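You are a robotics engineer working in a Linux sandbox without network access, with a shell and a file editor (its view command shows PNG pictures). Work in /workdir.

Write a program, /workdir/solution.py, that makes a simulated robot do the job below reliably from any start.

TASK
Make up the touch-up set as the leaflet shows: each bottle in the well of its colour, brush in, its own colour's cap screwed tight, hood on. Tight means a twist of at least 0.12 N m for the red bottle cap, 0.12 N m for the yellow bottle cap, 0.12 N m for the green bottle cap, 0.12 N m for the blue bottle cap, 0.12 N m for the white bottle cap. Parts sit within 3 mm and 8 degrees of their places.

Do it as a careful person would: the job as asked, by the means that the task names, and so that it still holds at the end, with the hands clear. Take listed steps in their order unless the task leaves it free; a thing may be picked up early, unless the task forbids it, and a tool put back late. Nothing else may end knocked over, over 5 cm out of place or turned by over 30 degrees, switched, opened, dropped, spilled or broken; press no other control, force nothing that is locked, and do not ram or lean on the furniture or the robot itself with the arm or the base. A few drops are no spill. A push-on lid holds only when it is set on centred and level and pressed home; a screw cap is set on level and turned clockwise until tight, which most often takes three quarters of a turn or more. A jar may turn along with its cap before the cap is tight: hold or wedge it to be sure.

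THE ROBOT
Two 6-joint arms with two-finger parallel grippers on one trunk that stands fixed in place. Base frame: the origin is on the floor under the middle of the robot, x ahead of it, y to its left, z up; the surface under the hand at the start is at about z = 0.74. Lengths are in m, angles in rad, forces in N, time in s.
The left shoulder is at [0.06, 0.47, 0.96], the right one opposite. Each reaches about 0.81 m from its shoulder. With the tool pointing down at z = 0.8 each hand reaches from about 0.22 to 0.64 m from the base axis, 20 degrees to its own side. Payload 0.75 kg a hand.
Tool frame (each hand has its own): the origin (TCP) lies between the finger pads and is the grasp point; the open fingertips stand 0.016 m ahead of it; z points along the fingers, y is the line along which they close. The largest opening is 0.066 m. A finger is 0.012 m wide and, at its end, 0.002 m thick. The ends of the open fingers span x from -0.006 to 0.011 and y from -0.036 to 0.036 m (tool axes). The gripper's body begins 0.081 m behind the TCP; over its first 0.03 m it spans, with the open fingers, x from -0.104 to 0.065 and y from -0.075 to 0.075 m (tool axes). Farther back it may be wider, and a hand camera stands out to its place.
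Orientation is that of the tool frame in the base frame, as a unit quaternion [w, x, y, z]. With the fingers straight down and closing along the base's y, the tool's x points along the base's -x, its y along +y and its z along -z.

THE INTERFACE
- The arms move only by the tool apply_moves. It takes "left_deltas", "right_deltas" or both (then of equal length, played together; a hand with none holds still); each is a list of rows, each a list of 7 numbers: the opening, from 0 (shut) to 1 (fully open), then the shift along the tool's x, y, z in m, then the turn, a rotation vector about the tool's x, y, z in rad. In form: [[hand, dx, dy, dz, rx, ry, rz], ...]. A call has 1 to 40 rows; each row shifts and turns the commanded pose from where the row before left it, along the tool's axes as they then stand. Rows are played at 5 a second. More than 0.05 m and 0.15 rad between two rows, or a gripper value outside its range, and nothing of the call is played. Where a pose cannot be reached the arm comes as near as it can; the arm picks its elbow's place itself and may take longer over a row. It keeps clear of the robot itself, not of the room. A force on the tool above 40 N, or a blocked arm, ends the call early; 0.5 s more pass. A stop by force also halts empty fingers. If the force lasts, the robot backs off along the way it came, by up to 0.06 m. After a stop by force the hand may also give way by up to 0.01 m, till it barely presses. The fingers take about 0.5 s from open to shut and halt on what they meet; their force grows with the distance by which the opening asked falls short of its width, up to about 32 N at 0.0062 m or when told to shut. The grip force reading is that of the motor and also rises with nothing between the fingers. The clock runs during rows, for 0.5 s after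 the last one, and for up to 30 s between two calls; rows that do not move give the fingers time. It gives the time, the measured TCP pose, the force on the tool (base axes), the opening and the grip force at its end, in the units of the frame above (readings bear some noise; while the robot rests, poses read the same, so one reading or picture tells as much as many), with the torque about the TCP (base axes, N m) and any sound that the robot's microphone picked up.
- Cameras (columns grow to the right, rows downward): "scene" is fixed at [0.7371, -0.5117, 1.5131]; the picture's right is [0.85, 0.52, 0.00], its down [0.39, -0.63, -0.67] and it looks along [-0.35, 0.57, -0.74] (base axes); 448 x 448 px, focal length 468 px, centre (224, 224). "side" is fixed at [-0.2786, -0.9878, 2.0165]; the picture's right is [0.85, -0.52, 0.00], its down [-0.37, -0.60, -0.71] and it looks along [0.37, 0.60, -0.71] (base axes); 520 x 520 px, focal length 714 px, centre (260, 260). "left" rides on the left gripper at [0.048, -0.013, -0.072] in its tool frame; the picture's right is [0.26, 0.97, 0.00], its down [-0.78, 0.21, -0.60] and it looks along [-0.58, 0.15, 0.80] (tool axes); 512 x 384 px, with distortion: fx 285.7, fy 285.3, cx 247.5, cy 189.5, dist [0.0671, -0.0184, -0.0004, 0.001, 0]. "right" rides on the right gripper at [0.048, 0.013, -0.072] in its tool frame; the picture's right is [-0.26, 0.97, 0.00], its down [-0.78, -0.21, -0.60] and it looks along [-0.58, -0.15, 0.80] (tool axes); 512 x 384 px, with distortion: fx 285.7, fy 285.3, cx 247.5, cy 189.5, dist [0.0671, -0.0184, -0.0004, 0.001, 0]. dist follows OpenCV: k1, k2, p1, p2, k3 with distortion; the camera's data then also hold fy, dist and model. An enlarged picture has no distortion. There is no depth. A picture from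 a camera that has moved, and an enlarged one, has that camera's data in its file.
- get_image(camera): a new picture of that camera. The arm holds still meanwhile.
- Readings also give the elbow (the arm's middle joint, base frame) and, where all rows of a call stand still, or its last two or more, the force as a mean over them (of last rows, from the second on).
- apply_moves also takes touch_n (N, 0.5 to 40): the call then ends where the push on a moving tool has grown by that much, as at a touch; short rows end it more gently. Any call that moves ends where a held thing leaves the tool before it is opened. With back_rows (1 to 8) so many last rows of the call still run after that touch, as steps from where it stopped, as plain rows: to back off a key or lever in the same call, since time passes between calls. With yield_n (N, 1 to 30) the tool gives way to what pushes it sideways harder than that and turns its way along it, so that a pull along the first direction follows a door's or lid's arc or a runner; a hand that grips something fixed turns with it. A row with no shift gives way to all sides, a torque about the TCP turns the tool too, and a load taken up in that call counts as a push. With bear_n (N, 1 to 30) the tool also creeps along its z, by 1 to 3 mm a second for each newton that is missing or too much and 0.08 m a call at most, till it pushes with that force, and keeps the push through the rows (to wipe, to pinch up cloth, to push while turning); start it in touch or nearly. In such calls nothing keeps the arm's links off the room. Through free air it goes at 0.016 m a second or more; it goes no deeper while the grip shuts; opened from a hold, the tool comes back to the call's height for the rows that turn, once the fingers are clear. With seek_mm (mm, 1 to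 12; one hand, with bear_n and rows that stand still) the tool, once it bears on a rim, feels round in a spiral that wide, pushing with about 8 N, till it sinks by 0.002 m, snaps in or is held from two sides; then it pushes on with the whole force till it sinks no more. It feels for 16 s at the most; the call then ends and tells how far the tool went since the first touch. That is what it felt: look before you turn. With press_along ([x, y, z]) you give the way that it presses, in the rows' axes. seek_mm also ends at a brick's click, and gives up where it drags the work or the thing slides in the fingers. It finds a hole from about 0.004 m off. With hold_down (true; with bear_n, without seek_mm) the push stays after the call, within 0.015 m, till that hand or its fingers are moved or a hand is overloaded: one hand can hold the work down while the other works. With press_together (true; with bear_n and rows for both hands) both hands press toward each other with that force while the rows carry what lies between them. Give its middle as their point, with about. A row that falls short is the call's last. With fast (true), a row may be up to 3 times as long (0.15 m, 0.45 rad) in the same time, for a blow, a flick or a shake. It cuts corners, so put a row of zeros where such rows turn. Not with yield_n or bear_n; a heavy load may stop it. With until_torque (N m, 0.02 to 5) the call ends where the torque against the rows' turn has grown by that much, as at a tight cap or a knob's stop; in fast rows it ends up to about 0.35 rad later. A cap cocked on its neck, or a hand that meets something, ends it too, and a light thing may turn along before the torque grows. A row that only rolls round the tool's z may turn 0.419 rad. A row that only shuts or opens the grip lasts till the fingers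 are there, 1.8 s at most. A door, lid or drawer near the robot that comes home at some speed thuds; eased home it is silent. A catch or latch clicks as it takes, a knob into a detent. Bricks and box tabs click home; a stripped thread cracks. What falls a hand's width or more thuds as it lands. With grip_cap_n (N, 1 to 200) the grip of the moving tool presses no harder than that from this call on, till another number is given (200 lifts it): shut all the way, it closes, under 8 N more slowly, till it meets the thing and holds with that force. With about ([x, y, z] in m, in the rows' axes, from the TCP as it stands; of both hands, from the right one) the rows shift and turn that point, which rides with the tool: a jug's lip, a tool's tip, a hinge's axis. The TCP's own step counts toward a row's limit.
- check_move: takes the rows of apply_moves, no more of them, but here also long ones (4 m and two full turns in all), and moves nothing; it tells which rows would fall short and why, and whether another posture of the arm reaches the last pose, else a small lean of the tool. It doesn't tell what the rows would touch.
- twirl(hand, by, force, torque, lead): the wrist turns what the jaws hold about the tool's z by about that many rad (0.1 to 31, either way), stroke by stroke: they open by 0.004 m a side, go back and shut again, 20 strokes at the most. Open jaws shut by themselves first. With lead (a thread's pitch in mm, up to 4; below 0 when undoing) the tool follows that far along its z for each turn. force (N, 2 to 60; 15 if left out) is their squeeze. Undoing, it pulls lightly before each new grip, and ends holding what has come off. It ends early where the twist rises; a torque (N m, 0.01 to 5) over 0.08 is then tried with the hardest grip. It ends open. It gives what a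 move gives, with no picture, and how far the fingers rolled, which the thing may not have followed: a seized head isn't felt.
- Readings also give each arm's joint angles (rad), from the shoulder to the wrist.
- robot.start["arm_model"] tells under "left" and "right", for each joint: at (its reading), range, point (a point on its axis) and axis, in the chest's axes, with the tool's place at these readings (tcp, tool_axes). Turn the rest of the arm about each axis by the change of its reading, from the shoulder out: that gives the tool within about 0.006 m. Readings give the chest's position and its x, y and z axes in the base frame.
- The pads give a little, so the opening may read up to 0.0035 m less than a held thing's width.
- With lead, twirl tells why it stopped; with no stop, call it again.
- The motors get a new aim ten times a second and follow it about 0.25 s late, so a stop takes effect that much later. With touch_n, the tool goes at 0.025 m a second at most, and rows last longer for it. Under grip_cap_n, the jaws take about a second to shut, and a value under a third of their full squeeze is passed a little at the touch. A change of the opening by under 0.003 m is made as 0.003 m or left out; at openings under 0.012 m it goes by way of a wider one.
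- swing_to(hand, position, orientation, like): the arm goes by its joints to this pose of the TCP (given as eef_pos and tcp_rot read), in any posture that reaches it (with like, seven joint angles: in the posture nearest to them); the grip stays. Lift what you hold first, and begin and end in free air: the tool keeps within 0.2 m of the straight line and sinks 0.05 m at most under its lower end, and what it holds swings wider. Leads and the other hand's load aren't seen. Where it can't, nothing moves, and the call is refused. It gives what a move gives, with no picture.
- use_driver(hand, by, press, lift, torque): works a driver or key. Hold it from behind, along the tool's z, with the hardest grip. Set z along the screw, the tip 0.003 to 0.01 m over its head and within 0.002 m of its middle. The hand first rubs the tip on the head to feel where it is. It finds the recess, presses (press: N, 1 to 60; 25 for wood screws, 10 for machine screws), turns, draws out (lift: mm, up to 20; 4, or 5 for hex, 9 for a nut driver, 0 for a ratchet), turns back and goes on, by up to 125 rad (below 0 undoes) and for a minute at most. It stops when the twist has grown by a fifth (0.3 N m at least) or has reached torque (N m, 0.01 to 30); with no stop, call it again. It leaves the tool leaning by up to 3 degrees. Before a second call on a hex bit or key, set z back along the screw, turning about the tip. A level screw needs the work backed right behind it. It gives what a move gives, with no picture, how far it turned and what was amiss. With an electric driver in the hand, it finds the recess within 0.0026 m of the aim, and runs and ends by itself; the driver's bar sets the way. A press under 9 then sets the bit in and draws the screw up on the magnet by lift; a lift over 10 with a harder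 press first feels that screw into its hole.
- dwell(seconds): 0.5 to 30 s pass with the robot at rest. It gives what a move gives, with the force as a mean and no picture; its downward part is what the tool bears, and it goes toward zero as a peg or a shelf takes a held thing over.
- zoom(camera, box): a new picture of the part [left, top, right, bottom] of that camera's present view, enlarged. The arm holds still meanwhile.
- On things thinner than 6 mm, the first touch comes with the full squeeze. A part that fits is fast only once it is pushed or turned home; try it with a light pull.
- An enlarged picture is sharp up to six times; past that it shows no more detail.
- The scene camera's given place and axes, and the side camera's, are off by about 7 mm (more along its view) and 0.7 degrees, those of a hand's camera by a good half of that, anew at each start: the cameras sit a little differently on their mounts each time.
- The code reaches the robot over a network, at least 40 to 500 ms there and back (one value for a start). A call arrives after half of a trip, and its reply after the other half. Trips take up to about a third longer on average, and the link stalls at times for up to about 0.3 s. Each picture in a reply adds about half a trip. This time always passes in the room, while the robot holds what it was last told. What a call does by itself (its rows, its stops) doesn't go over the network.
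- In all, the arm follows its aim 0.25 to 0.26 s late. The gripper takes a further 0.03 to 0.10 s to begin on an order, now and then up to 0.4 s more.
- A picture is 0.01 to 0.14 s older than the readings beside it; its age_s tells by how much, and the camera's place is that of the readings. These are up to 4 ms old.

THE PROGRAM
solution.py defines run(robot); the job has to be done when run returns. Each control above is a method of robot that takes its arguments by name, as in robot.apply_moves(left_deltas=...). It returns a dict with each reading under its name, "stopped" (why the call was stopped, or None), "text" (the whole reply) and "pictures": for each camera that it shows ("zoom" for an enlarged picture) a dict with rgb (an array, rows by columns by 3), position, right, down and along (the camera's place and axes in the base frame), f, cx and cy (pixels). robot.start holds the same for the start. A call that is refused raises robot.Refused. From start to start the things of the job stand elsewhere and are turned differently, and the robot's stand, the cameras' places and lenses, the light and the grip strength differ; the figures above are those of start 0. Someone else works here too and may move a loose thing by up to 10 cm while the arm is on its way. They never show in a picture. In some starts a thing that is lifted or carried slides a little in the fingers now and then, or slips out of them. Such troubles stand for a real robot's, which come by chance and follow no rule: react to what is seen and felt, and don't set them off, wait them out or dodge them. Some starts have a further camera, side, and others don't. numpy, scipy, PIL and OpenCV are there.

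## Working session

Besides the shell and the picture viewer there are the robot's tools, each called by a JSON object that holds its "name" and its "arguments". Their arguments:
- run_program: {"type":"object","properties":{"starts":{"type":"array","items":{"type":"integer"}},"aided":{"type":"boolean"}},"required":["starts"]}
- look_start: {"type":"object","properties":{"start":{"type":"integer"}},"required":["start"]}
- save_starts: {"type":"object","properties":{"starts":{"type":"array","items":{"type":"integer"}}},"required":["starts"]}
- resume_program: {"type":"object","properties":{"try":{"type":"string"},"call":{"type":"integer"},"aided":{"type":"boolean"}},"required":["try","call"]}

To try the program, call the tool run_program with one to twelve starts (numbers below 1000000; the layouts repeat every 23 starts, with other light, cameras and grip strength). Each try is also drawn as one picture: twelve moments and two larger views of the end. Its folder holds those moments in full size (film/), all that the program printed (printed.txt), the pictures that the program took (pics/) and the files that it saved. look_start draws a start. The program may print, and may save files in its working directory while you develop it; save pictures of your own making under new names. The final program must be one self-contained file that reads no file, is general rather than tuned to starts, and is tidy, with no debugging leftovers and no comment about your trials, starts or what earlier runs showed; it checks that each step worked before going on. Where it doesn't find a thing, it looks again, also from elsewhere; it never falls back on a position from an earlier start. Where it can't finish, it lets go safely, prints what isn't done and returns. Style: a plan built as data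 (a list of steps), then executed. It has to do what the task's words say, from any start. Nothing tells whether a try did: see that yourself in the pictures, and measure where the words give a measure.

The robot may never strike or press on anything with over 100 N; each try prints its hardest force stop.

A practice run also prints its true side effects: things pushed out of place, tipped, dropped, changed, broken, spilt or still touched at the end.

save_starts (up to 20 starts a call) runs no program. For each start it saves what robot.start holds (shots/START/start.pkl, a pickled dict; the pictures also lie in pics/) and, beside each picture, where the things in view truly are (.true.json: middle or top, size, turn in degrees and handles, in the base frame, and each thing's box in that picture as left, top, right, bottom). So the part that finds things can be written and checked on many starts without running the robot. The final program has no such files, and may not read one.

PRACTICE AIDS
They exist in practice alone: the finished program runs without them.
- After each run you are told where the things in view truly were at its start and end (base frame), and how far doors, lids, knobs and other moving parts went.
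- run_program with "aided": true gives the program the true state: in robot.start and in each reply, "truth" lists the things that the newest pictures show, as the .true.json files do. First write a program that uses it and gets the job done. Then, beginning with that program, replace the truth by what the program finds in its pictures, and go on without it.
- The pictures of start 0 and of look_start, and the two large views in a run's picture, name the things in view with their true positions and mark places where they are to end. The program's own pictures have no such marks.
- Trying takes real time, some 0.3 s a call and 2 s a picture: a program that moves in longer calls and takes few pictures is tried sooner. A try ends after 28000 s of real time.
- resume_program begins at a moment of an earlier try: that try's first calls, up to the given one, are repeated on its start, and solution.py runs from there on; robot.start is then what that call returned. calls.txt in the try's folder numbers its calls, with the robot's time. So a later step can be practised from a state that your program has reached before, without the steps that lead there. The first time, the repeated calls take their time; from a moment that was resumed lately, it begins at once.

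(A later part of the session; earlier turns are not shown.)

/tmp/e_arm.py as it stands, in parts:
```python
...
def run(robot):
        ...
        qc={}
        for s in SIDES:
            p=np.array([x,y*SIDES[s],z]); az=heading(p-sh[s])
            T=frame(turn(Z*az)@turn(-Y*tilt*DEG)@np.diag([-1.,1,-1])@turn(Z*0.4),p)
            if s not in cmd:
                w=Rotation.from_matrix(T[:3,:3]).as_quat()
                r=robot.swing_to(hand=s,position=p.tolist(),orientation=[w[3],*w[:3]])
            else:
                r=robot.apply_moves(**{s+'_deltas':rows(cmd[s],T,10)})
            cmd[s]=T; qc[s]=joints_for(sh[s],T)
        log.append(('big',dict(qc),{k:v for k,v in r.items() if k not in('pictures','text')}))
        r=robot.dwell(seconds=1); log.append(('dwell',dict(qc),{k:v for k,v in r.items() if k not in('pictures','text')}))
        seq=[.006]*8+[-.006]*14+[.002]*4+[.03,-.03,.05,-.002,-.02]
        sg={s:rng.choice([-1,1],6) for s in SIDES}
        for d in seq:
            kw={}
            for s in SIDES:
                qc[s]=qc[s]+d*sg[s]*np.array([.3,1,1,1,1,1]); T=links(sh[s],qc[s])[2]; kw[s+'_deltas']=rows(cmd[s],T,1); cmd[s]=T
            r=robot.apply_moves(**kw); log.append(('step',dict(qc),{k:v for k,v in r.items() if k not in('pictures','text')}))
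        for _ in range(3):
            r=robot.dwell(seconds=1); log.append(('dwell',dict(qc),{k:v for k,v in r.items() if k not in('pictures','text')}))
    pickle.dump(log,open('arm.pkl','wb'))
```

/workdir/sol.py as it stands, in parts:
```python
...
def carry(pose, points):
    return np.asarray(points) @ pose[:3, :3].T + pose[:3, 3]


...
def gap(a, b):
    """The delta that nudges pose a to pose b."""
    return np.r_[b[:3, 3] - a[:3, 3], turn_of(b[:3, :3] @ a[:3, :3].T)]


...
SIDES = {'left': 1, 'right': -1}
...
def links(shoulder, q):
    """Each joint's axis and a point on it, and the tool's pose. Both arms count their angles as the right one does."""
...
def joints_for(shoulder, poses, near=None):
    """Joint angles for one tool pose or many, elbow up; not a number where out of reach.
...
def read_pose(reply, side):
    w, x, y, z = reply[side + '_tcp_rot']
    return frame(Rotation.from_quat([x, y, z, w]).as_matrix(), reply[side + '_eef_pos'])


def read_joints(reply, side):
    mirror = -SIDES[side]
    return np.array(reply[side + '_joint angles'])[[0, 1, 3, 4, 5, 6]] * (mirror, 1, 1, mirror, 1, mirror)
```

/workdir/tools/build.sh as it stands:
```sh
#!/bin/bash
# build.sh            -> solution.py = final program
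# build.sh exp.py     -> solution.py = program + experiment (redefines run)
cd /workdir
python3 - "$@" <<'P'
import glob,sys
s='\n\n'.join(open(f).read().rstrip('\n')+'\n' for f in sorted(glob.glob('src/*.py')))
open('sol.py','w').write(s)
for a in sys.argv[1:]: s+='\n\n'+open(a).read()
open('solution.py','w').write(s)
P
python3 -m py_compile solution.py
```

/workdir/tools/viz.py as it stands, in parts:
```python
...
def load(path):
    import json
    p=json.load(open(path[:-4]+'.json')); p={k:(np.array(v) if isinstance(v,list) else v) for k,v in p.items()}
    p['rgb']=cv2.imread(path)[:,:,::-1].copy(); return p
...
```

{"name": "run_program", "arguments": {"starts": [18,16]}}

```text
start 18: the program crashed; ended at 69 s after 69 calls; force stops 0; side effects: none; picture: runs/010_start18/film.png
truly, at the start (base frame, m): red touch-up bottle middle [0.355, 0.191, 0.78], turned -169.0 degrees; brush insert middle [0.369, 0.261, 0.76], turned -35.0 degrees; yellow touch-up bottle middle [0.307, 0.26, 0.78], turned 165.0 degrees; brush insert middle [0.304, 0.095, 0.76], turned 57.0 degrees; green touch-up bottle middle [0.347, 0.001, 0.78], turned 99.0 degrees; brush insert middle [0.502, -0.177, 0.76], turned -109.0 degrees; blue touch-up bottle middle [0.527, 0.371, 0.78], turned 172.0 degrees; brush insert middle [0.579, 0.218, 0.76], turned 99.0 degrees; white touch-up bottle middle [0.512, 0.299, 0.78], turned 70.0 degrees; brush insert middle [0.56, -0.217, 0.76], turned -131.0 degrees; clear hood middle [0.57, 0.03, 0.801], turned -90.0 degrees; red bottle cap middle [0.378, -0.137, 0.765], turned -7.0 degrees; yellow bottle cap middle [0.421, -0.254, 0.765], turned -90.0 degrees; green bottle cap middle [0.409, -0.325, 0.765], turned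 75.0 degrees; blue bottle cap middle [0.555, -0.311, 0.765], turned 114.0 degrees; white bottle cap middle [0.469, -0.32, 0.765], turned -178.0 degrees
truly, at the end (base frame, m): red touch-up bottle middle [0.355, 0.191, 0.78], turned -169.0 degrees; brush insert middle [0.369, 0.261, 0.76], turned -35.0 degrees; yellow touch-up bottle middle [0.307, 0.26, 0.78], turned 165.0 degrees; brush insert middle [0.304, 0.095, 0.76], turned 57.0 degrees; green touch-up bottle middle [0.347, 0.001, 0.78], turned 99.0 degrees; brush insert middle [0.502, -0.177, 0.76], turned -109.0 degrees; blue touch-up bottle middle [0.527, 0.371, 0.78], turned 172.0 degrees; brush insert middle [0.579, 0.218, 0.76], turned 99.0 degrees; white touch-up bottle middle [0.512, 0.299, 0.78], turned 70.0 degrees; brush insert middle [0.56, -0.217, 0.76], turned -131.0 degrees; clear hood middle [0.57, 0.03, 0.801], turned -90.0 degrees; red bottle cap middle [0.378, -0.137, 0.765], turned -7.0 degrees; yellow bottle cap middle [0.421, -0.254, 0.765], turned -90.0 degrees; green bottle cap middle [0.409, -0.325, 0.765], turned 75.0 degrees; blue bottle cap middle [0.555, -0.311, 0.765], turned 114.0 degrees; white bottle cap middle [0.469, -0.32, 0.765], turned -178.0 degrees
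Traceback (most recent call last):
  File "solution.py", line 491, in run
    r=robot.apply_moves(**kw); log.append(('step',dict(qc),{k:v for k,v in r.items() if k not in('pictures','text')}))
Refused: row 1 steps farther than a row can; nothing moved

start 16: the program crashed; ended at 41 s after 32 calls; force stops 0; side effects: none; picture: runs/010_start16/film.png
truly, at the start (base frame, m): red touch-up bottle middle [0.501, 0.376, 0.78], turned 119.0 degrees; brush insert middle [0.436, -0.182, 0.76], turned 18.0 degrees; yellow touch-up bottle middle [0.376, 0.323, 0.78], turned -70.0 degrees; brush insert middle [0.309, 0.323, 0.76], turned -58.0 degrees; green touch-up bottle middle [0.476, 0.272, 0.78], turned 77.0 degrees; brush insert middle [0.363, -0.083, 0.76], turned 32.0 degrees; blue touch-up bottle middle [0.348, 0.115, 0.78], turned -90.0 degrees; brush insert middle [0.43, -0.295, 0.76], turned 167.0 degrees; white touch-up bottle middle [0.303, 0.175, 0.78], turned 141.0 degrees; brush insert middle [0.568, -0.126, 0.76], turned -102.0 degrees; clear hood middle [0.57, 0.03, 0.801], turned -90.0 degrees; red bottle cap middle [0.467, -0.239, 0.765], turned 40.0 degrees; yellow bottle cap middle [0.553, -0.282, 0.765], turned 79.0 degrees; green bottle cap middle [0.33, 0.02, 0.765], turned 1.0 degrees; blue bottle cap middle [0.339, -0.283, 0.765], turned 112.0 degrees; white bottle cap middle [0.322, -0.171, 0.765], turned -162.0 degrees
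truly, at the end (base frame, m): red touch-up bottle middle [0.501, 0.376, 0.78], turned 119.0 degrees; brush insert middle [0.436, -0.182, 0.76], turned 18.0 degrees; yellow touch-up bottle middle [0.376, 0.323, 0.78], turned -70.0 degrees; brush insert middle [0.309, 0.323, 0.76], turned -58.0 degrees; green touch-up bottle middle [0.476, 0.272, 0.78], turned 77.0 degrees; brush insert middle [0.363, -0.083, 0.76], turned 32.0 degrees; blue touch-up bottle middle [0.348, 0.115, 0.78], turned -90.0 degrees; brush insert middle [0.43, -0.295, 0.76], turned 167.0 degrees; white touch-up bottle middle [0.303, 0.175, 0.78], turned 141.0 degrees; brush insert middle [0.568, -0.126, 0.76], turned -102.0 degrees; clear hood middle [0.57, 0.03, 0.801], turned -90.0 degrees; red bottle cap middle [0.467, -0.239, 0.765], turned 40.0 degrees; yellow bottle cap middle [0.553, -0.282, 0.765], turned 79.0 degrees; green bottle cap middle [0.33, 0.02, 0.765], turned 1.0 degrees; blue bottle cap middle [0.339, -0.283, 0.765], turned 112.0 degrees; white bottle cap middle [0.322, -0.171, 0.765], turned -162.0 degrees
Traceback (most recent call last):
  File "solution.py", line 491, in run
    r=robot.apply_moves(**kw); log.append(('step',dict(qc),{k:v for k,v in r.items() if k not in('pictures','text')}))
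Refused: row 1 steps farther than a row can; nothing moved
```

```bash
cd /workdir && sed -i "s/kw\[s+'_deltas'\]=rows(cmd\[s\],T,1)/kw[s+'_deltas']=rows(cmd[s],T,1 if abs(d)<.01 else 3)/; s/rows(cmd\[s\],T,10)/rows(cmd[s],T,16)/" /tmp/e_arm.py && tools/build.sh /tmp/e_arm.py
```

```text
(no output)
```

{"name": "run_program", "arguments": {"starts": [18,16], "aided": true}}

```text
start 18: the program ran to its end; ended at 168 s after 148 calls; force stops 0; side effects: none; picture: runs/011_start18/film.png
truly, at the start (base frame, m): red touch-up bottle middle [0.355, 0.191, 0.78], turned -169.0 degrees; brush insert middle [0.369, 0.261, 0.76], turned -35.0 degrees; yellow touch-up bottle middle [0.307, 0.26, 0.78], turned 165.0 degrees; brush insert middle [0.304, 0.095, 0.76], turned 57.0 degrees; green touch-up bottle middle [0.347, 0.001, 0.78], turned 99.0 degrees; brush insert middle [0.502, -0.177, 0.76], turned -109.0 degrees; blue touch-up bottle middle [0.527, 0.371, 0.78], turned 172.0 degrees; brush insert middle [0.579, 0.218, 0.76], turned 99.0 degrees; white touch-up bottle middle [0.512, 0.299, 0.78], turned 70.0 degrees; brush insert middle [0.56, -0.217, 0.76], turned -131.0 degrees; clear hood middle [0.57, 0.03, 0.801], turned -90.0 degrees; red bottle cap middle [0.378, -0.137, 0.765], turned -7.0 degrees; yellow bottle cap middle [0.421, -0.254, 0.765], turned -90.0 degrees; green bottle cap middle [0.409, -0.325, 0.765], turned 75.0 degrees; blue bottle cap middle [0.555, -0.311, 0.765], turned 114.0 degrees; white bottle cap middle [0.469, -0.32, 0.765], turned -178.0 degrees
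truly, at the end (base frame, m): red touch-up bottle middle [0.355, 0.191, 0.78], turned -169.0 degrees; brush insert middle [0.369, 0.261, 0.76], turned -35.0 degrees; yellow touch-up bottle middle [0.307, 0.26, 0.78], turned 165.0 degrees; brush insert middle [0.304, 0.095, 0.76], turned 57.0 degrees; green touch-up bottle middle [0.347, 0.001, 0.78], turned 99.0 degrees; brush insert middle [0.502, -0.177, 0.76], turned -109.0 degrees; blue touch-up bottle middle [0.527, 0.371, 0.78], turned 172.0 degrees; brush insert middle [0.579, 0.218, 0.76], turned 99.0 degrees; white touch-up bottle middle [0.512, 0.299, 0.78], turned 70.0 degrees; brush insert middle [0.56, -0.217, 0.76], turned -131.0 degrees; clear hood middle [0.57, 0.03, 0.801], turned -90.0 degrees; red bottle cap middle [0.378, -0.137, 0.765], turned -7.0 degrees; yellow bottle cap middle [0.421, -0.254, 0.765], turned -90.0 degrees; green bottle cap middle [0.409, -0.325, 0.765], turned 75.0 degrees; blue bottle cap middle [0.555, -0.311, 0.765], turned 114.0 degrees; white bottle cap middle [0.469, -0.32, 0.765], turned -178.0 degrees

start 16: the program ran to its end; ended at 218 s after 148 calls; force stops 0; side effects: none; picture: runs/011_start16/film.png
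truly, at the start (base frame, m): red touch-up bottle middle [0.501, 0.376, 0.78], turned 119.0 degrees; brush insert middle [0.436, -0.182, 0.76], turned 18.0 degrees; yellow touch-up bottle middle [0.376, 0.323, 0.78], turned -70.0 degrees; brush insert middle [0.309, 0.323, 0.76], turned -58.0 degrees; green touch-up bottle middle [0.476, 0.272, 0.78], turned 77.0 degrees; brush insert middle [0.363, -0.083, 0.76], turned 32.0 degrees; blue touch-up bottle middle [0.348, 0.115, 0.78], turned -90.0 degrees; brush insert middle [0.43, -0.295, 0.76], turned 167.0 degrees; white touch-up bottle middle [0.303, 0.175, 0.78], turned 141.0 degrees; brush insert middle [0.568, -0.126, 0.76], turned -102.0 degrees; clear hood middle [0.57, 0.03, 0.801], turned -90.0 degrees; red bottle cap middle [0.467, -0.239, 0.765], turned 40.0 degrees; yellow bottle cap middle [0.553, -0.282, 0.765], turned 79.0 degrees; green bottle cap middle [0.33, 0.02, 0.765], turned 1.0 degrees; blue bottle cap middle [0.339, -0.283, 0.765], turned 112.0 degrees; white bottle cap middle [0.322, -0.171, 0.765], turned -162.0 degrees
truly, at the end (base frame, m): red touch-up bottle middle [0.501, 0.376, 0.78], turned 119.0 degrees; brush insert middle [0.436, -0.182, 0.76], turned 18.0 degrees; yellow touch-up bottle middle [0.376, 0.323, 0.78], turned -70.0 degrees; brush insert middle [0.309, 0.323, 0.76], turned -58.0 degrees; green touch-up bottle middle [0.476, 0.272, 0.78], turned 77.0 degrees; brush insert middle [0.363, -0.083, 0.76], turned 32.0 degrees; blue touch-up bottle middle [0.348, 0.115, 0.78], turned -90.0 degrees; brush insert middle [0.43, -0.295, 0.76], turned 167.0 degrees; white touch-up bottle middle [0.303, 0.175, 0.78], turned 141.0 degrees; brush insert middle [0.568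, -0.126, 0.76], turned -102.0 degrees; clear hood middle [0.57, 0.03, 0.801], turned -90.0 degrees; red bottle cap middle [0.467, -0.239, 0.765], turned 40.0 degrees; yellow bottle cap middle [0.553, -0.282, 0.765], turned 79.0 degrees; green bottle cap middle [0.33, 0.02, 0.765], turned 1.0 degrees; blue bottle cap middle [0.339, -0.283, 0.765], turned 112.0 degrees; white bottle cap middle [0.322, -0.171, 0.765], turned -162.0 degrees
```

```bash
cd /workdir && python3 -c "import matplotlib; print(matplotlib.__version__)"; cat > /tmp/a1.py <<'E'
import sys; sys.path.insert(0,'/workdir/tools')
from viz import *; from sol import *; import pickle
log=pickle.load(open('runs/011_start18/arm.pkl','rb'))
for s in ['right']:
    sh=np.array([0.06,0.47*SIDES[s],0.96])
    for a,b in((36,72),(72,108)):
        q0=log[a][1][s]
        for kind,qc,r in log[a:b]:
            q=read_joints(r,s)
            print(kind[0],'%.1f'%r['t'],((qc[s]-q0)*1000).round().astype(int),((q-q0)*1000).round().astype(int),((q-qc[s])*1000).round().astype(int),np.array(r[s+'_contact_force']),np.array(r[s+'_wrist_torque']))
E
python3 /tmp/a1.py
```

```text
b 46.0 [0 0 0 0 0 0] [ 3  6 15 -2 -4 -4] [ 3  6 15 -2 -4 -4] [-7.3 -3.2 -1.2] [ 0.11 -0.14 -0.03]
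d 47.6 [0 0 0 0 0 0] [ 3  6 11 -3 -4 -2] [ 3  6 11 -3 -4 -2] [-6.1 -2.8 -0.6] [ 0.13 -0.14  0.  ]
s 48.5 [-2  6 -6  6 -6 -6] [ 1 19 -1  3 -4 -2] [ 3 13  5 -3  2  4] [-7.3 -3.4 -1. ] [ 0.   -0.15  0.06]
s 49.3 [ -4  12 -12  12 -12 -12] [-1 22 -5 12 -6 -7] [ 3 10  7  0  6  5] [-6.9 -3.1 -0.1] [-0.11  0.15 -0.01]
s 50.2 [ -5  18 -18  18 -18 -18] [ -1  29 -13  12 -11  -7] [ 5 11  5 -6  7 11] [-7.3 -2.6 -0.6] [-0.12  0.18  0.02]
s 51.0 [ -7  24 -24  24 -24 -24] [ -3  38 -22  21 -14 -21] [ 4 14  2 -3 10  3] [-6.9 -2.2  0.5] [-0.14  0.17 -0.02]
s 51.8 [ -9  30 -30  30 -30 -30] [ -4  41 -26  30 -23 -26] [ 5 11  4  0  7  4] [-6.6 -3.5  0.4] [-0.11  0.18  0.01]
s 52.7 [-11  36 -36  36 -36 -36] [ -6  47 -29  33 -30 -28] [ 5 11  7 -3  6  8] [-6.7 -2.6 -0.1] [-0.13  0.14  0.01]
s 53.5 [-13  42 -42  42 -42 -42] [ -6  50 -36  35 -34 -28] [ 7  8  6 -7  8 14] [-6.7 -2.8 -0.7] [-0.15  0.17  0.01]
s 54.4 [-14  48 -48  48 -48 -48] [-10  57 -43  44 -41 -35] [ 5  9  5 -4  7 13] [-5.  -1.   1.5] [-0.1   0.17  0.03]
s 55.3 [-13  42 -42  42 -42 -42] [-10  59 -43  40 -42 -35] [ 3 17 -1 -2  0  7] [-0.8  0.4  0.2] [ 0.08 -0.15 -0.04]
s 56.2 [-11  36 -36  36 -36 -36] [-10  59 -40  37 -41 -35] [ 1 23 -4  1 -5  1] [2.  1.2 0.5] [ 0.08 -0.2  -0.03]
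s 57.1 [ -9  30 -30  30 -30 -30] [-10  59 -38  33 -32 -35] [-1 29 -8  3 -2 -5] [3.9 1.2 1.2] [ 0.13 -0.13 -0.04]
s 58.0 [ -7  24 -24  24 -24 -24] [-10  59 -33  30 -25 -30] [-3 35 -9  6 -1 -6] [ 5.5  2.7 -0.6] [ 0.13 -0.12  0.02]
s 58.8 [ -5  18 -18  18 -18 -18] [ -8  57 -22  19 -21 -20] [-2 39 -4  1 -3 -2] [ 6.3  3.  -0.7] [ 0.12 -0.13  0.02]
s 59.7 [ -4  12 -12  12 -12 -12] [ -8  57 -13  12 -20 -14] [-4 45 -1  0 -8 -2] [ 8.1  2.8 -1.7] [ 0.08 -0.13  0.02]
s 60.5 [-2  6 -6  6 -6 -6] [ -4  54 -10   9  -9  -9] [-2 48 -4  3 -3 -3] [ 7.7  2.8 -1.3] [ 0.11 -0.16  0.02]
s 61.6 [0 0 0 0 0 0] [-3 50 -8  5  1 -9] [-3 50 -8  5  1 -9] [ 7.1  2.1 -1.1] [ 0.07 -0.07  0.01]
s 62.4 [ 2 -6  6 -6  6  6] [-1 36  9 -2  0  3] [-3 42  3  4 -6 -3] [ 6.6  2.2 -1.6] [ 0.02 -0.11 -0.03]
s 63.2 [  4 -12  12 -12  12  12] [  1  34   9 -14   7   8] [-2 46 -3 -2 -5 -4] [ 7.4  3.7 -1.4] [ 0.07 -0.12 -0.01]
s 64.1 [  5 -18  18 -18  18  18] [  3  27  15 -17  15  10] [-2 45 -3  1 -3 -8] [ 7.4  3.1 -1.2] [ 0.13 -0.17  0.02]
s 65.1 [  7 -24  24 -24  24  24] [  3  20  20 -21  26  22] [-4 44 -4  3  2 -2] [ 6.4  2.6 -1.9] [ 0.1  -0.13  0.01]
s 66.2 [  9 -30  30 -30  30  30] [  6  10  34 -28  27  28] [-3 40  4  2 -3 -2] [ 5.1  2.2 -2.4] [0.05 0.   0.01]
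s 67.0 [ 11 -36  36 -36  36  36] [  6   8  36 -30  36  29] [-5 44  0  6  0 -7] [ 2.6  1.2 -2.3] [ 0.11 -0.16  0.03]
s 67.8 [ 10 -34  34 -34  34  34] [  6   6  34 -31  41  29] [-4 40  0  3  7 -5] [ 1.1 -0.3 -3. ] [-0.04 -0.02  0.02]
s 68.7 [ 10 -32  32 -32  32  32] [  6   6  34 -31  41  29] [-3 38  2  1  9 -3] [-0.9 -0.9 -2.6] [-0.06  0.01  0.01]
s 69.5 [  9 -30  30 -30  30  30] [  6   6  32 -31  40  29] [-3 36  2 -1 10 -1] [-0.5 -0.3 -1.9] [-0.13  0.21  0.  ]
s 70.3 [  8 -28  28 -28  28  28] [  6   6  32 -31  40  29] [-2 34  4 -3 12  1] [-0.9  0.4 -0.6] [-0.13  0.14 -0.03]
s 71.6 [-1  2 -2  2 -2 -2] [ 3  8  9 -5  3  5] [ 4  6 11 -7  5  7] [-4.4 -1.7 -0.1] [-0.11  0.16 -0.03]
s 72.8 [  8 -28  28 -28  28  28] [  3   8  32 -26  17  19] [ -5  36   4   2 -11  -9] [ 7.6  2.9 -1.3] [ 0.11 -0.17  0.02]
s 74.1 [ -7  22 -22  22 -22 -22] [  1  27 -12  16 -14 -13] [ 8  5 10 -6  8  9] [-6.8 -3.1  0.6] [-0.12  0.17 -0.02]
s 75.0 [ -6  20 -20  20 -20 -20] [  1  29 -13  16 -16 -14] [ 7  9  7 -4  4  6] [-3.3  0.   0.3] [-0.11  0.18 -0.01]
s 76.3 [0 0 0 0 0 0] [ 1 29 -5  7 -2 -6] [ 1 29 -5  7 -2 -6] [4.8 2.7 0.5] [ 0.1  -0.16 -0.02]
d 77.9 [0 0 0 0 0 0] [-1 27 -3  7 -2 -6] [-1 27 -3  7 -2 -6] [ 4.   2.3 -0.2] [ 0.1  -0.15  0.  ]
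d 79.6 [0 0 0 0 0 0] [-1 27 -3  5 -2 -6] [-1 27 -3  5 -2 -6] [3.2 0.8 0.1] [ 0.07 -0.12  0.02]
d 81.2 [0 0 0 0 0 0] [-1 27 -3  5 -2 -6] [-1 27 -3  5 -2 -6] [ 2.9  1.8 -0.4] [ 0.1  -0.14  0.02]
b 89.0 [0 0 0 0 0 0] [-1 40 -7 -7 13  8] [-1 40 -7 -7 13  8] [6.5 3.2 0. ] [-0.07  0.17  0.01]
d 90.7 [0 0 0 0 0 0] [-1 40 -4 -7  6  8] [-1 40 -4 -7  6  8] [ 6.   3.3 -0.1] [-0.08  0.16 -0.03]
s 91.5 [-2 -6  6  6 -6 -6] [-1 40 -2 -5  6  3] [  1  46  -8 -11  12   9] [ 3.7  3.  -1.6] [-0.01  0.    0.04]
s 92.4 [ -4 -12  12  12 -12 -12] [-1 37  2  3  3  1] [  3  49 -10  -9  15  13] [ 6.7  5.  -1.3] [-0.15  0.17  0.01]
s 93.2 [ -5 -18  18  18 -18 -18] [-1 31  3  0 -3  1] [  4  49 -15 -18  15  19] [ 7.7  4.7 -0.8] [-0.11  0.17  0.02]
s 94.1 [ -7 -24  24  24 -24 -24] [-1 26 10 10 -8 -6] [  6  50 -14 -14  16  18] [ 7.4  5.1 -1.2] [-0.14  0.13  0.  ]
s 94.9 [ -9 -30  30  30 -30 -30] [ -1  16  21  10 -15  -6] [  8  46  -9 -20  15  24] [ 6.5  4.9 -0.3] [-0.07  0.16 -0.04]
s 95.8 [-11 -36  36  36 -36 -36] [ -5  10  24  17 -18 -18] [  6  46 -12 -19  18  18] [ 7.1  4.6 -1. ] [-0.07  0.12  0.03]
s 96.8 [-13 -42  42  42 -42 -42] [ -7   5  31  26 -27 -25] [  6  47 -11 -16  15  17] [ 7.1  5.9 -0.7] [-0.12  0.16  0.01]
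s 97.6 [-14 -48  48  48 -48 -48] [ -7  -4  42  28 -38 -26] [  7  44  -6 -20  10  22] [ 7.1  5.5 -1.2] [-0.13  0.15  0.02]
s 98.5 [-13 -42  42  42 -42 -42] [ -7  -4  43  35 -39 -30] [ 6 38  1 -7  3 12] [ 3.8  3.  -2. ] [-0.07  0.04 -0.02]
s 99.3 [-11 -36  36  36 -36 -36] [ -8  -4  43  24 -39 -28] [  3  32   7 -12  -3   8] [ 1.9  0.4 -2.4] [ 0.13 -0.14  0.  ]
s 100.2 [ -9 -30  30  30 -30 -30] [ -8  -4  40  21 -27 -28] [ 1 26 10 -9  3  2] [-1.9 -2.  -2.8] [ 0.12 -0.13 -0.02]
s 101.0 [ -7 -24  24  24 -24 -24] [ -8  -4  38  21 -25 -26] [-1 20 14 -3 -1 -2] [-2.8 -2.5 -1.7] [0.04 0.04 0.  ]
s 101.9 [ -5 -18  18  18 -18 -18] [ -7  -4  35  12 -24 -20] [-2 14 17 -6 -6 -2] [-4.5 -2.3 -1.5] [ 0.13 -0.13  0.04]
s 102.7 [ -4 -12  12  12 -12 -12] [ -7  -4  26  12 -15 -20] [-3  8 14  0 -3 -8] [-5.4 -4.  -0.6] [ 0.07 -0.2   0.01]
s 103.5 [-2 -6  6  6 -6 -6] [ -5   0  19  12 -10 -16] [ -3   6  13   6  -4 -10] [-5.7 -4.5 -1.2] [ 0.11 -0.11  0.  ]
s 104.8 [0 0 0 0 0 0] [ -3   5  12   9  -3 -13] [ -3   5  12   9  -3 -13] [-5.1 -5.4 -0.3] [ 0.05 -0.04  0.01]
s 105.8 [ 2  6 -6 -6  6  6] [  0  14   3 -10   4   7] [-2  8  9 -4 -2  1] [-6.  -4.6 -0.5] [ 0.12 -0.15  0.  ]
s 106.6 [  4  12 -12 -12  12  12] [  0  19  -7 -10  16   7] [-4  7  5  2  4 -5] [-6.  -4.8 -0.1] [ 0.07 -0.15  0.02]
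s 107.5 [  5  18 -18 -18  18  18] [  4  28 -12 -28  20  24] [ -1  10   6 -10   2   6] [-6.4 -4.6 -0.8] [ 0.12 -0.14  0.01]
s 108.3 [  7  24 -24 -24  24  24] [  6  33 -21 -30  29  29] [-1  9  3 -6  5  5] [-5.5 -5.1 -1.1] [ 0.09 -0.12 -0.02]
s 109.2 [  9  30 -30 -30  30  30] [  6  37 -23 -30  30  29] [-3  7  7  0  0 -1] [-3.9 -2.7  0.1] [-0.05  0.11  0.03]
s 110.0 [ 11  36 -36 -36  36  36] [ 11  44 -28 -49  36  45] [  0   8   8 -13   0   9] [-5.1 -5.6 -0.7] [ 0.1  -0.12  0.02]
s 110.8 [ 10  34 -34 -34  34  34] [ 11  44 -30 -51  36  47] [  1  10   4 -17   2  13] [-3.5 -1.9  0.6] [ 0.07 -0.08  0.  ]
s 111.8 [ 10  32 -32 -32  32  32] [ 11  44 -30 -51  37  47] [  1  12   2 -19   5  15] [-3.2 -3.2 -0.1] [ 0.12 -0.12  0.01]
s 112.6 [  9  30 -30 -30  30  30] [ 11  45 -30 -51  39  47] [  2  15   0 -21   9  17] [-1.9 -1.6  0. ] [ 0.07 -0.19 -0.03]
s 113.4 [  8  28 -28 -28  28  28] [ 11  45 -28 -40  34  43] [  3  17   0 -12   6  15] [2.4 0.9 1.6] [-0.11  0.14  0.  ]
s 114.7 [-1 -2  2  2 -2 -2] [  4  44  -2 -10   4   7] [  5  46  -4 -12   6   9] [ 5.9  6.  -1.8] [-0.09  0.14  0.  ]
s 116.0 [  8  28 -28 -28  28  28] [  4  44 -11 -24  22  28] [-4 16 17  4 -6  0] [-4.4 -3.3 -1.7] [ 0.05 -0.16  0.  ]
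s 117.5 [ -7 -22  22  22 -22 -22] [ -5  24  19  16 -17 -14] [ 2 46 -3 -6  5  8] [ 6.9  5.8 -1.1] [-0.1   0.12 -0.01]
s 118.3 [ -6 -20  20  20 -20 -20] [ -5  24  21  16 -17 -14] [ 1 44  1 -4  3  6] [ 6.2  4.6 -2.5] [-0.11  0.17  0.05]
s 119.6 [0 0 0 0 0 0] [-3 23 14 -9  1  7] [-3 23 14 -9  1  7] [-2.4 -2.2 -3.2] [ 0.11 -0.08 -0.04]
d 121.2 [0 0 0 0 0 0] [ -1  23  12 -10   3   8] [ -1  23  12 -10   3   8] [-1.9 -2.6 -3.3] [ 0.09 -0.16  0.07]
d 122.8 [0 0 0 0 0 0] [ -1  23  10 -10   3   8] [ -1  23  10 -10   3   8] [-1.  -2.2 -2.1] [ 0.12 -0.12  0.  ]
d 124.5 [0 0 0 0 0 0] [ -1  23  10 -10   3   8] [ -1  23  10 -10   3   8] [-1.2 -1.6 -2. ] [ 0.06 -0.11  0.02]Traceback (most recent call last):
  File "<string>", line 1, in <module>
    import matplotlib; print(matplotlib.__version__)
    ^^^^^^^^^^^^^^^^^
ModuleNotFoundError: No module named 'matplotlib'
```

```bash
cd /workdir && cat > /tmp/a2.py <<'E'
import sys; sys.path.insert(0,'/workdir/tools')
from viz import *; from sol import *; import pickle
def torques(sh,q):
    ax,pt,T=links(sh,q)
    coms=[(pt[1]*.3+pt[2]*.7,0.8,1),(pt[2]*.45+pt[3]*.55,0.75,2),(carry(T,[-0.012,0,-0.12]),0.85,5)]
    return np.array([sum(m*9.81*np.cross(c-pt[j],-Z)@ax[j] for c,m,l in coms if j<=l) for j in range(6)])
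for st in(18,16):
  log=pickle.load(open(f'runs/011_start{st}/arm.pkl','rb'))
  for s in SIDES:
    sh=np.array([0.06,0.47*SIDES[s],0.96]); print(st,s)
    C=np.array([l[1][s] for l in log]); Qr=np.array([read_joints(l[2],s) for l in log]); Qp=np.array([joints_for(sh,read_pose(l[2],s)) for l in log])
    print('pose-vs-joint',((Qp-Qr).mean(0)*1e3).round(1),((Qp-Qr).std(0)*1e3).round(1))
    for a in range(0,144,36):
        E=(Qr-C)[a:a+36]*1e3; sg=np.sign(C[a+3]-C[a+2])
        up,dn=E[5:10],E[18:24]
        mid=(up.mean(0)+dn.mean(0))/2; band=(dn.mean(0)-up.mean(0))/2*sg
        print(' q',C[a].round(2),'tau',torques(sh,C[a])[1:5].round(1),'mid',mid.round(),'band',band.round(),'sd',np.sqrt((up.var(0)+dn.var(0))/2).round(1))
E
python3 /tmp/a2.py
```

```text
18 left
pose-vs-joint [ 0.1 -2.1  1.7 -0.5 -0.4 -0.3] [0.8 0.9 1.3 1.8 1.3 2.1]
 q [-0.62 -0.11  2.15  0.    1.1   0.4 ] tau [4.  3.4 0.  0.1] mid [ 2. 17.  3. -1.  1.  2.] band [ 1. 14.  7.  4.  7.  3.] sd [1.1 1.6 2.  2.5 2.5 4.5]
 q [-0.42  0.4   1.45  0.    1.29  0.4 ] tau [7.3 3.7 0.  0.1] mid [-1. 26.  4.  1.  0. -1.] band [ 2. 21.  3.  3.  5.  5.] sd [1.1 1.2 2.6 2.1 2.3 2.4]
 q [-0.59  0.32  1.67  0.    0.45  0.4 ] tau [7.1 3.9 0.  0.5] mid [ -2.  27.   5.  11.   2. -10.] band [ 4. 20.  7.  5.  4.  5.] sd [0.7 2.4 2.2 3.2 3.5 3.9]
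 q [-0.67  0.54  1.19 -0.    1.76  0.4 ] tau [ 7.9  3.5  0.  -0.1] mid [-1. 29.  2.  1. -3. -1.] band [ 3. 19. 10.  3.  2.  3.] sd [1.9 1.8 3.6 2.4 1.7 2.1]
18 right
pose-vs-joint [ 0.  -2.1  1.8 -0.3 -0.8  1.2] [0.7 0.9 1.2 1.5 1.3 1.5]
 q [ 0.62 -0.11  2.15  0.    1.1   0.4 ] tau [4.  3.4 0.  0.1] mid [-1. 16.  4.  1.  1. -2.] band [ 2. 16.  6.  2.  3.  4.] sd [1.2 1.7 1.6 2.4 1.2 2.4]
 q [0.42 0.4  1.45 0.   1.29 0.4 ] tau [7.3 3.7 0.  0.1] mid [ 1. 27.  2. -1.  3.  2.] band [ 4. 16.  3.  3.  5.  6.] sd [0.9 2.  2.5 2.4 2.2 3.6]
 q [ 0.59  0.32  1.67 -0.    0.45  0.4 ] tau [7.1 3.9 0.  0.5] mid [  2.  27.  -2. -11.   8.  11.] band [ 4. 19.  8.  6.  7.  9.] sd [1.1 1.6 2.4 4.1 2.5 3.8]
 q [0.67 0.54 1.19 0.   1.76 0.4 ] tau [ 7.9  3.5  0.  -0.1] mid [ 1. 26.  4. -1. -2. -0.] band [ 2. 24. 12.  3.  8.  2.] sd [0.8 1.6 2.8 1.6 2.9 2.4]
16 left
pose-vs-joint [ 0.1 -2.1  1.7 -0.3 -0.5 -0.7] [0.7 1.  1.3 1.5 1.4 1.6]
 q [-0.62 -0.11  2.15  0.    1.1   0.4 ] tau [4.  3.4 0.  0.1] mid [ 1. 16.  5.  1. -0.  1.] band [ 3. 16.  8.  3.  4.  3.] sd [1.1 1.6 1.7 1.8 1.9 2.9]
 q [-0.42  0.4   1.45  0.    1.29  0.4 ] tau [7.3 3.7 0.  0.1] mid [-0. 22.  6.  1. -1. -0.] band [ 3. 19.  9.  3.  5.  3.] sd [0.9 4.2 2.3 1.5 2.6 2.6]
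 q [-0.59  0.32  1.67  0.    0.45  0.4 ] tau [7.1 3.9 0.  0.5] mid [-1. 27.  2.  7.  3. -5.] band [ 2. 21.  7.  3.  4.  3.] sd [1.  1.2 2.1 5.3 3.2 5.3]
 q [-0.67  0.54  1.19 -0.    1.76  0.4 ] tau [ 7.9  3.5  0.  -0.1] mid [-2. 23.  5.  1. -4. -2.] band [ 3. 19.  8.  4.  4.  5.] sd [0.8 3.9 1.3 1.4 2.  1.6]
16 right
pose-vs-joint [ 0.  -2.1  1.9 -0.2 -0.5  0.7] [0.7 0.7 1.3 1.6 1.2 1.7]
 q [ 0.62 -0.11  2.15  0.    1.1   0.4 ] tau [4.  3.4 0.  0.1] mid [ 1. 15.  5. -1.  1. -1.] band [ 1. 13.  9.  5.  5.  5.] sd [0.7 0.9 1.2 1.7 2.2 1.8]
 q [0.42 0.4  1.45 0.   1.29 0.4 ] tau [7.3 3.7 0.  0.1] mid [-0. 25.  5. -1.  1.  1.] band [ 2. 18.  8.  4.  4.  5.] sd [1.3 1.8 2.5 2.5 2.9 2.6]
 q [ 0.59  0.32  1.67 -0.    0.45  0.4 ] tau [7.1 3.9 0.  0.5] mid [ 0. 26.  4. -7.  3.  6.] band [ 2. 18.  8. -1.  4.  3.] sd [0.9 1.2 1.4 4.2 1.9 4.2]
 q [0.67 0.54 1.19 0.   1.76 0.4 ] tau [ 7.9  3.5  0.  -0.1] mid [-0. 24.  4. -1. -3.  1.] band [ 3. 17.  8.  2.  3.  3.] sd [0.9 3.8 2.4 2.  2.2 2.9]
```

```bash
cd /workdir && cat > /tmp/a3.py <<'E'
import sys; sys.path.insert(0,'/workdir/tools')
from viz import *; from sol import *; import pickle, sol
L=[];
for st in(18,16):
  log=pickle.load(open(f'runs/011_start{st}/arm.pkl','rb'))
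  for s in SIDES:
    sh=np.array([0.06,0.47*SIDES[s],0.96]); print(st,s)
    rows=[]
    for kind,qc,r in log:
        q=read_joints(r,s); ax,pt,T=links(sh,q); F=np.array(r[s+'_contact_force']); M=np.array(r[s+'_wrist_torque'])
        tau=(np.cross(ax,T[:3,3]-pt)@F)+ax@M
        rows.append(np.r_[q-qc[s],tau]); L.append((s,q,read_pose(r,s)))
    rows=np.array(rows)
    for a in range(0,144,36):
        R=rows[a+2:a+36]; out=[]
        for j in range(6):
            k,c=np.polyfit(R[:,j],R[:,6+j],1); out.append('%6.0f r%5.2f pk%5.2f'%(k,np.corrcoef(R[:,j],R[:,6+j])[0,1],np.percentile(abs(R[:,6+j]-np.median(R[:,6+j])*0),80)))
        print(' |'.join(out))
def res(x):
    sol.UPPER_ARM=np.array([x[0],0,x[1]]); sol.FOREARM=x[2]; sol.HAND=x[3]
    return np.concatenate([gap(links(np.array([x[4],x[5]*SIDES[s],x[6]]),q)[2],T)[:3] for s,q,T in L[::3]])
r=least_squares(res,[.06,.3,.3,.2,.06,.47,.96]); print(r.x.round(5),r.fun.reshape(-1,3).std(0))
print(pickle.load(open('shots/0/start.pkl','rb'))['arm_model']['right'])
E
python3 /tmp/a3.py
```

```text
18 left
    33 r 0.32 pk 0.28 |   -15 r-0.69 pk 0.44 |   242 r 0.91 pk 1.99 |    -1 r-0.05 pk 0.16 |  -125 r-0.83 pk 1.05 |    -1 r-0.20 pk 0.03
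    44 r 0.39 pk 0.33 |    47 r 0.85 pk 1.15 |    94 r 0.56 pk 1.27 |     3 r 0.09 pk 0.13 |    52 r 0.37 pk 0.69 |     5 r 0.61 pk 0.05
    70 r 0.58 pk 0.46 |    13 r 0.37 pk 0.76 |   161 r 0.80 pk 1.87 |    -3 r-0.33 pk 0.07 |   -71 r-0.58 pk 0.99 |     1 r 0.24 pk 0.05
     6 r 0.06 pk 0.32 |    48 r 0.87 pk 1.13 |    40 r 0.44 pk 0.74 |     9 r 0.28 pk 0.17 |    69 r 0.54 pk 0.63 |     2 r 0.45 pk 0.03
18 right
    21 r 0.26 pk 0.27 |    55 r 0.96 pk 1.00 |   122 r 0.85 pk 1.02 |     4 r 0.09 pk 0.13 |    22 r 0.33 pk 0.29 |     4 r 0.59 pk 0.04
    39 r 0.57 pk 0.31 |    -0 r-0.01 pk 0.74 |   267 r 0.78 pk 2.24 |    -4 r-0.16 pk 0.13 |   187 r 0.81 pk 1.70 |     1 r 0.20 pk 0.03
    60 r 0.49 pk 0.53 |     9 r 0.28 pk 1.04 |   163 r 0.89 pk 2.10 |    -2 r-0.29 pk 0.08 |  -102 r-0.79 pk 1.10 |    -0 r-0.01 pk 0.03
    42 r 0.37 pk 0.28 |   -17 r-0.65 pk 0.71 |   182 r 0.92 pk 2.45 |    17 r 0.46 pk 0.15 |  -171 r-0.85 pk 1.65 |     1 r 0.17 pk 0.03
16 left
    30 r 0.48 pk 0.23 |    59 r 0.95 pk 1.16 |   112 r 0.84 pk 1.03 |    -2 r-0.08 pk 0.09 |    39 r 0.48 pk 0.40 |     4 r 0.32 pk 0.05
    30 r 0.25 pk 0.39 |   -12 r-0.34 pk 0.94 |   224 r 0.91 pk 2.51 |     7 r 0.22 pk 0.16 |  -185 r-0.73 pk 1.57 |     6 r 0.62 pk 0.05
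    43 r 0.29 pk 0.40 |    15 r 0.47 pk 0.84 |   254 r 0.92 pk 2.08 |     2 r 0.17 pk 0.08 |   162 r 0.81 pk 1.21 |     1 r 0.09 pk 0.06
    64 r 0.52 pk 0.34 |    -7 r-0.20 pk 0.81 |   266 r 0.88 pk 2.55 |    31 r 0.70 pk 0.19 |   273 r 0.80 pk 1.93 |     4 r 0.55 pk 0.04
16 right
    22 r 0.15 pk 0.19 |   -23 r-0.82 pk 0.53 |   233 r 0.94 pk 2.20 |    13 r 0.47 pk 0.16 |  -155 r-0.82 pk 1.07 |     0 r 0.08 pk 0.03
    25 r 0.20 pk 0.38 |   -21 r-0.57 pk 0.70 |   284 r 0.90 pk 2.56 |    17 r 0.48 pk 0.18 |  -207 r-0.64 pk 1.55 |     2 r 0.34 pk 0.03
    -1 r-0.01 pk 0.46 |    12 r 0.40 pk 0.74 |   224 r 0.89 pk 2.07 |     1 r 0.13 pk 0.08 |   165 r 0.78 pk 1.26 |     2 r 0.41 pk 0.03
    34 r 0.35 pk 0.31 |    61 r 0.84 pk 1.34 |   131 r 0.82 pk 1.56 |    26 r 0.51 pk 0.18 |   -48 r-0.35 pk 0.67 |     5 r 0.67 pk 0.04
[0.0596 0.2999 0.3    0.1998 0.0601 0.47   0.9601] [0.0002 0.0003 0.0003]
{'at': [0.91089, 0.31538, 0.0, 1.23465, 0.00052, 1.60483, 0.90844], 'range': [[-3.05433, 3.05433], [-1.81514, 1.22173], [0.0, 0.0], [0.03491, 3.10669], [-3.05433, 3.05433], [-1.8326, 2.19911], [-3.05433, 3.05433]], 'point': [[0.06, -0.47, -0.0481], [0.06, -0.47, 0.0], [0.06, -0.47, 0.0], [0.1517, -0.3518, 0.2667], [0.2743, -0.1938, 0.2709], [0.3356, -0.1148, 0.273], [0.3347, -0.1159, 0.1683]], 'axis': [[0.0, 0.0, 1.0], [-0.7901, 0.613, 0.0], [0.0, 0.0, 0.0], [-0.7901, 0.613, 0.0], [0.6129, 0.7899, 0.0209], [-0.7901, 0.613, 0.0004], [-0.0084, -0.0102, -0.9999]], 'slides': [False, False, False, False, False, False, False], 'tcp': [0.334, -0.1168, 0.0733], 'tool_axes': [[-1.0, -0.0016, 0.0077], [-0.0017, 0.9999, -0.0101], [-0.0076, -0.0101, -0.9999]]}
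```

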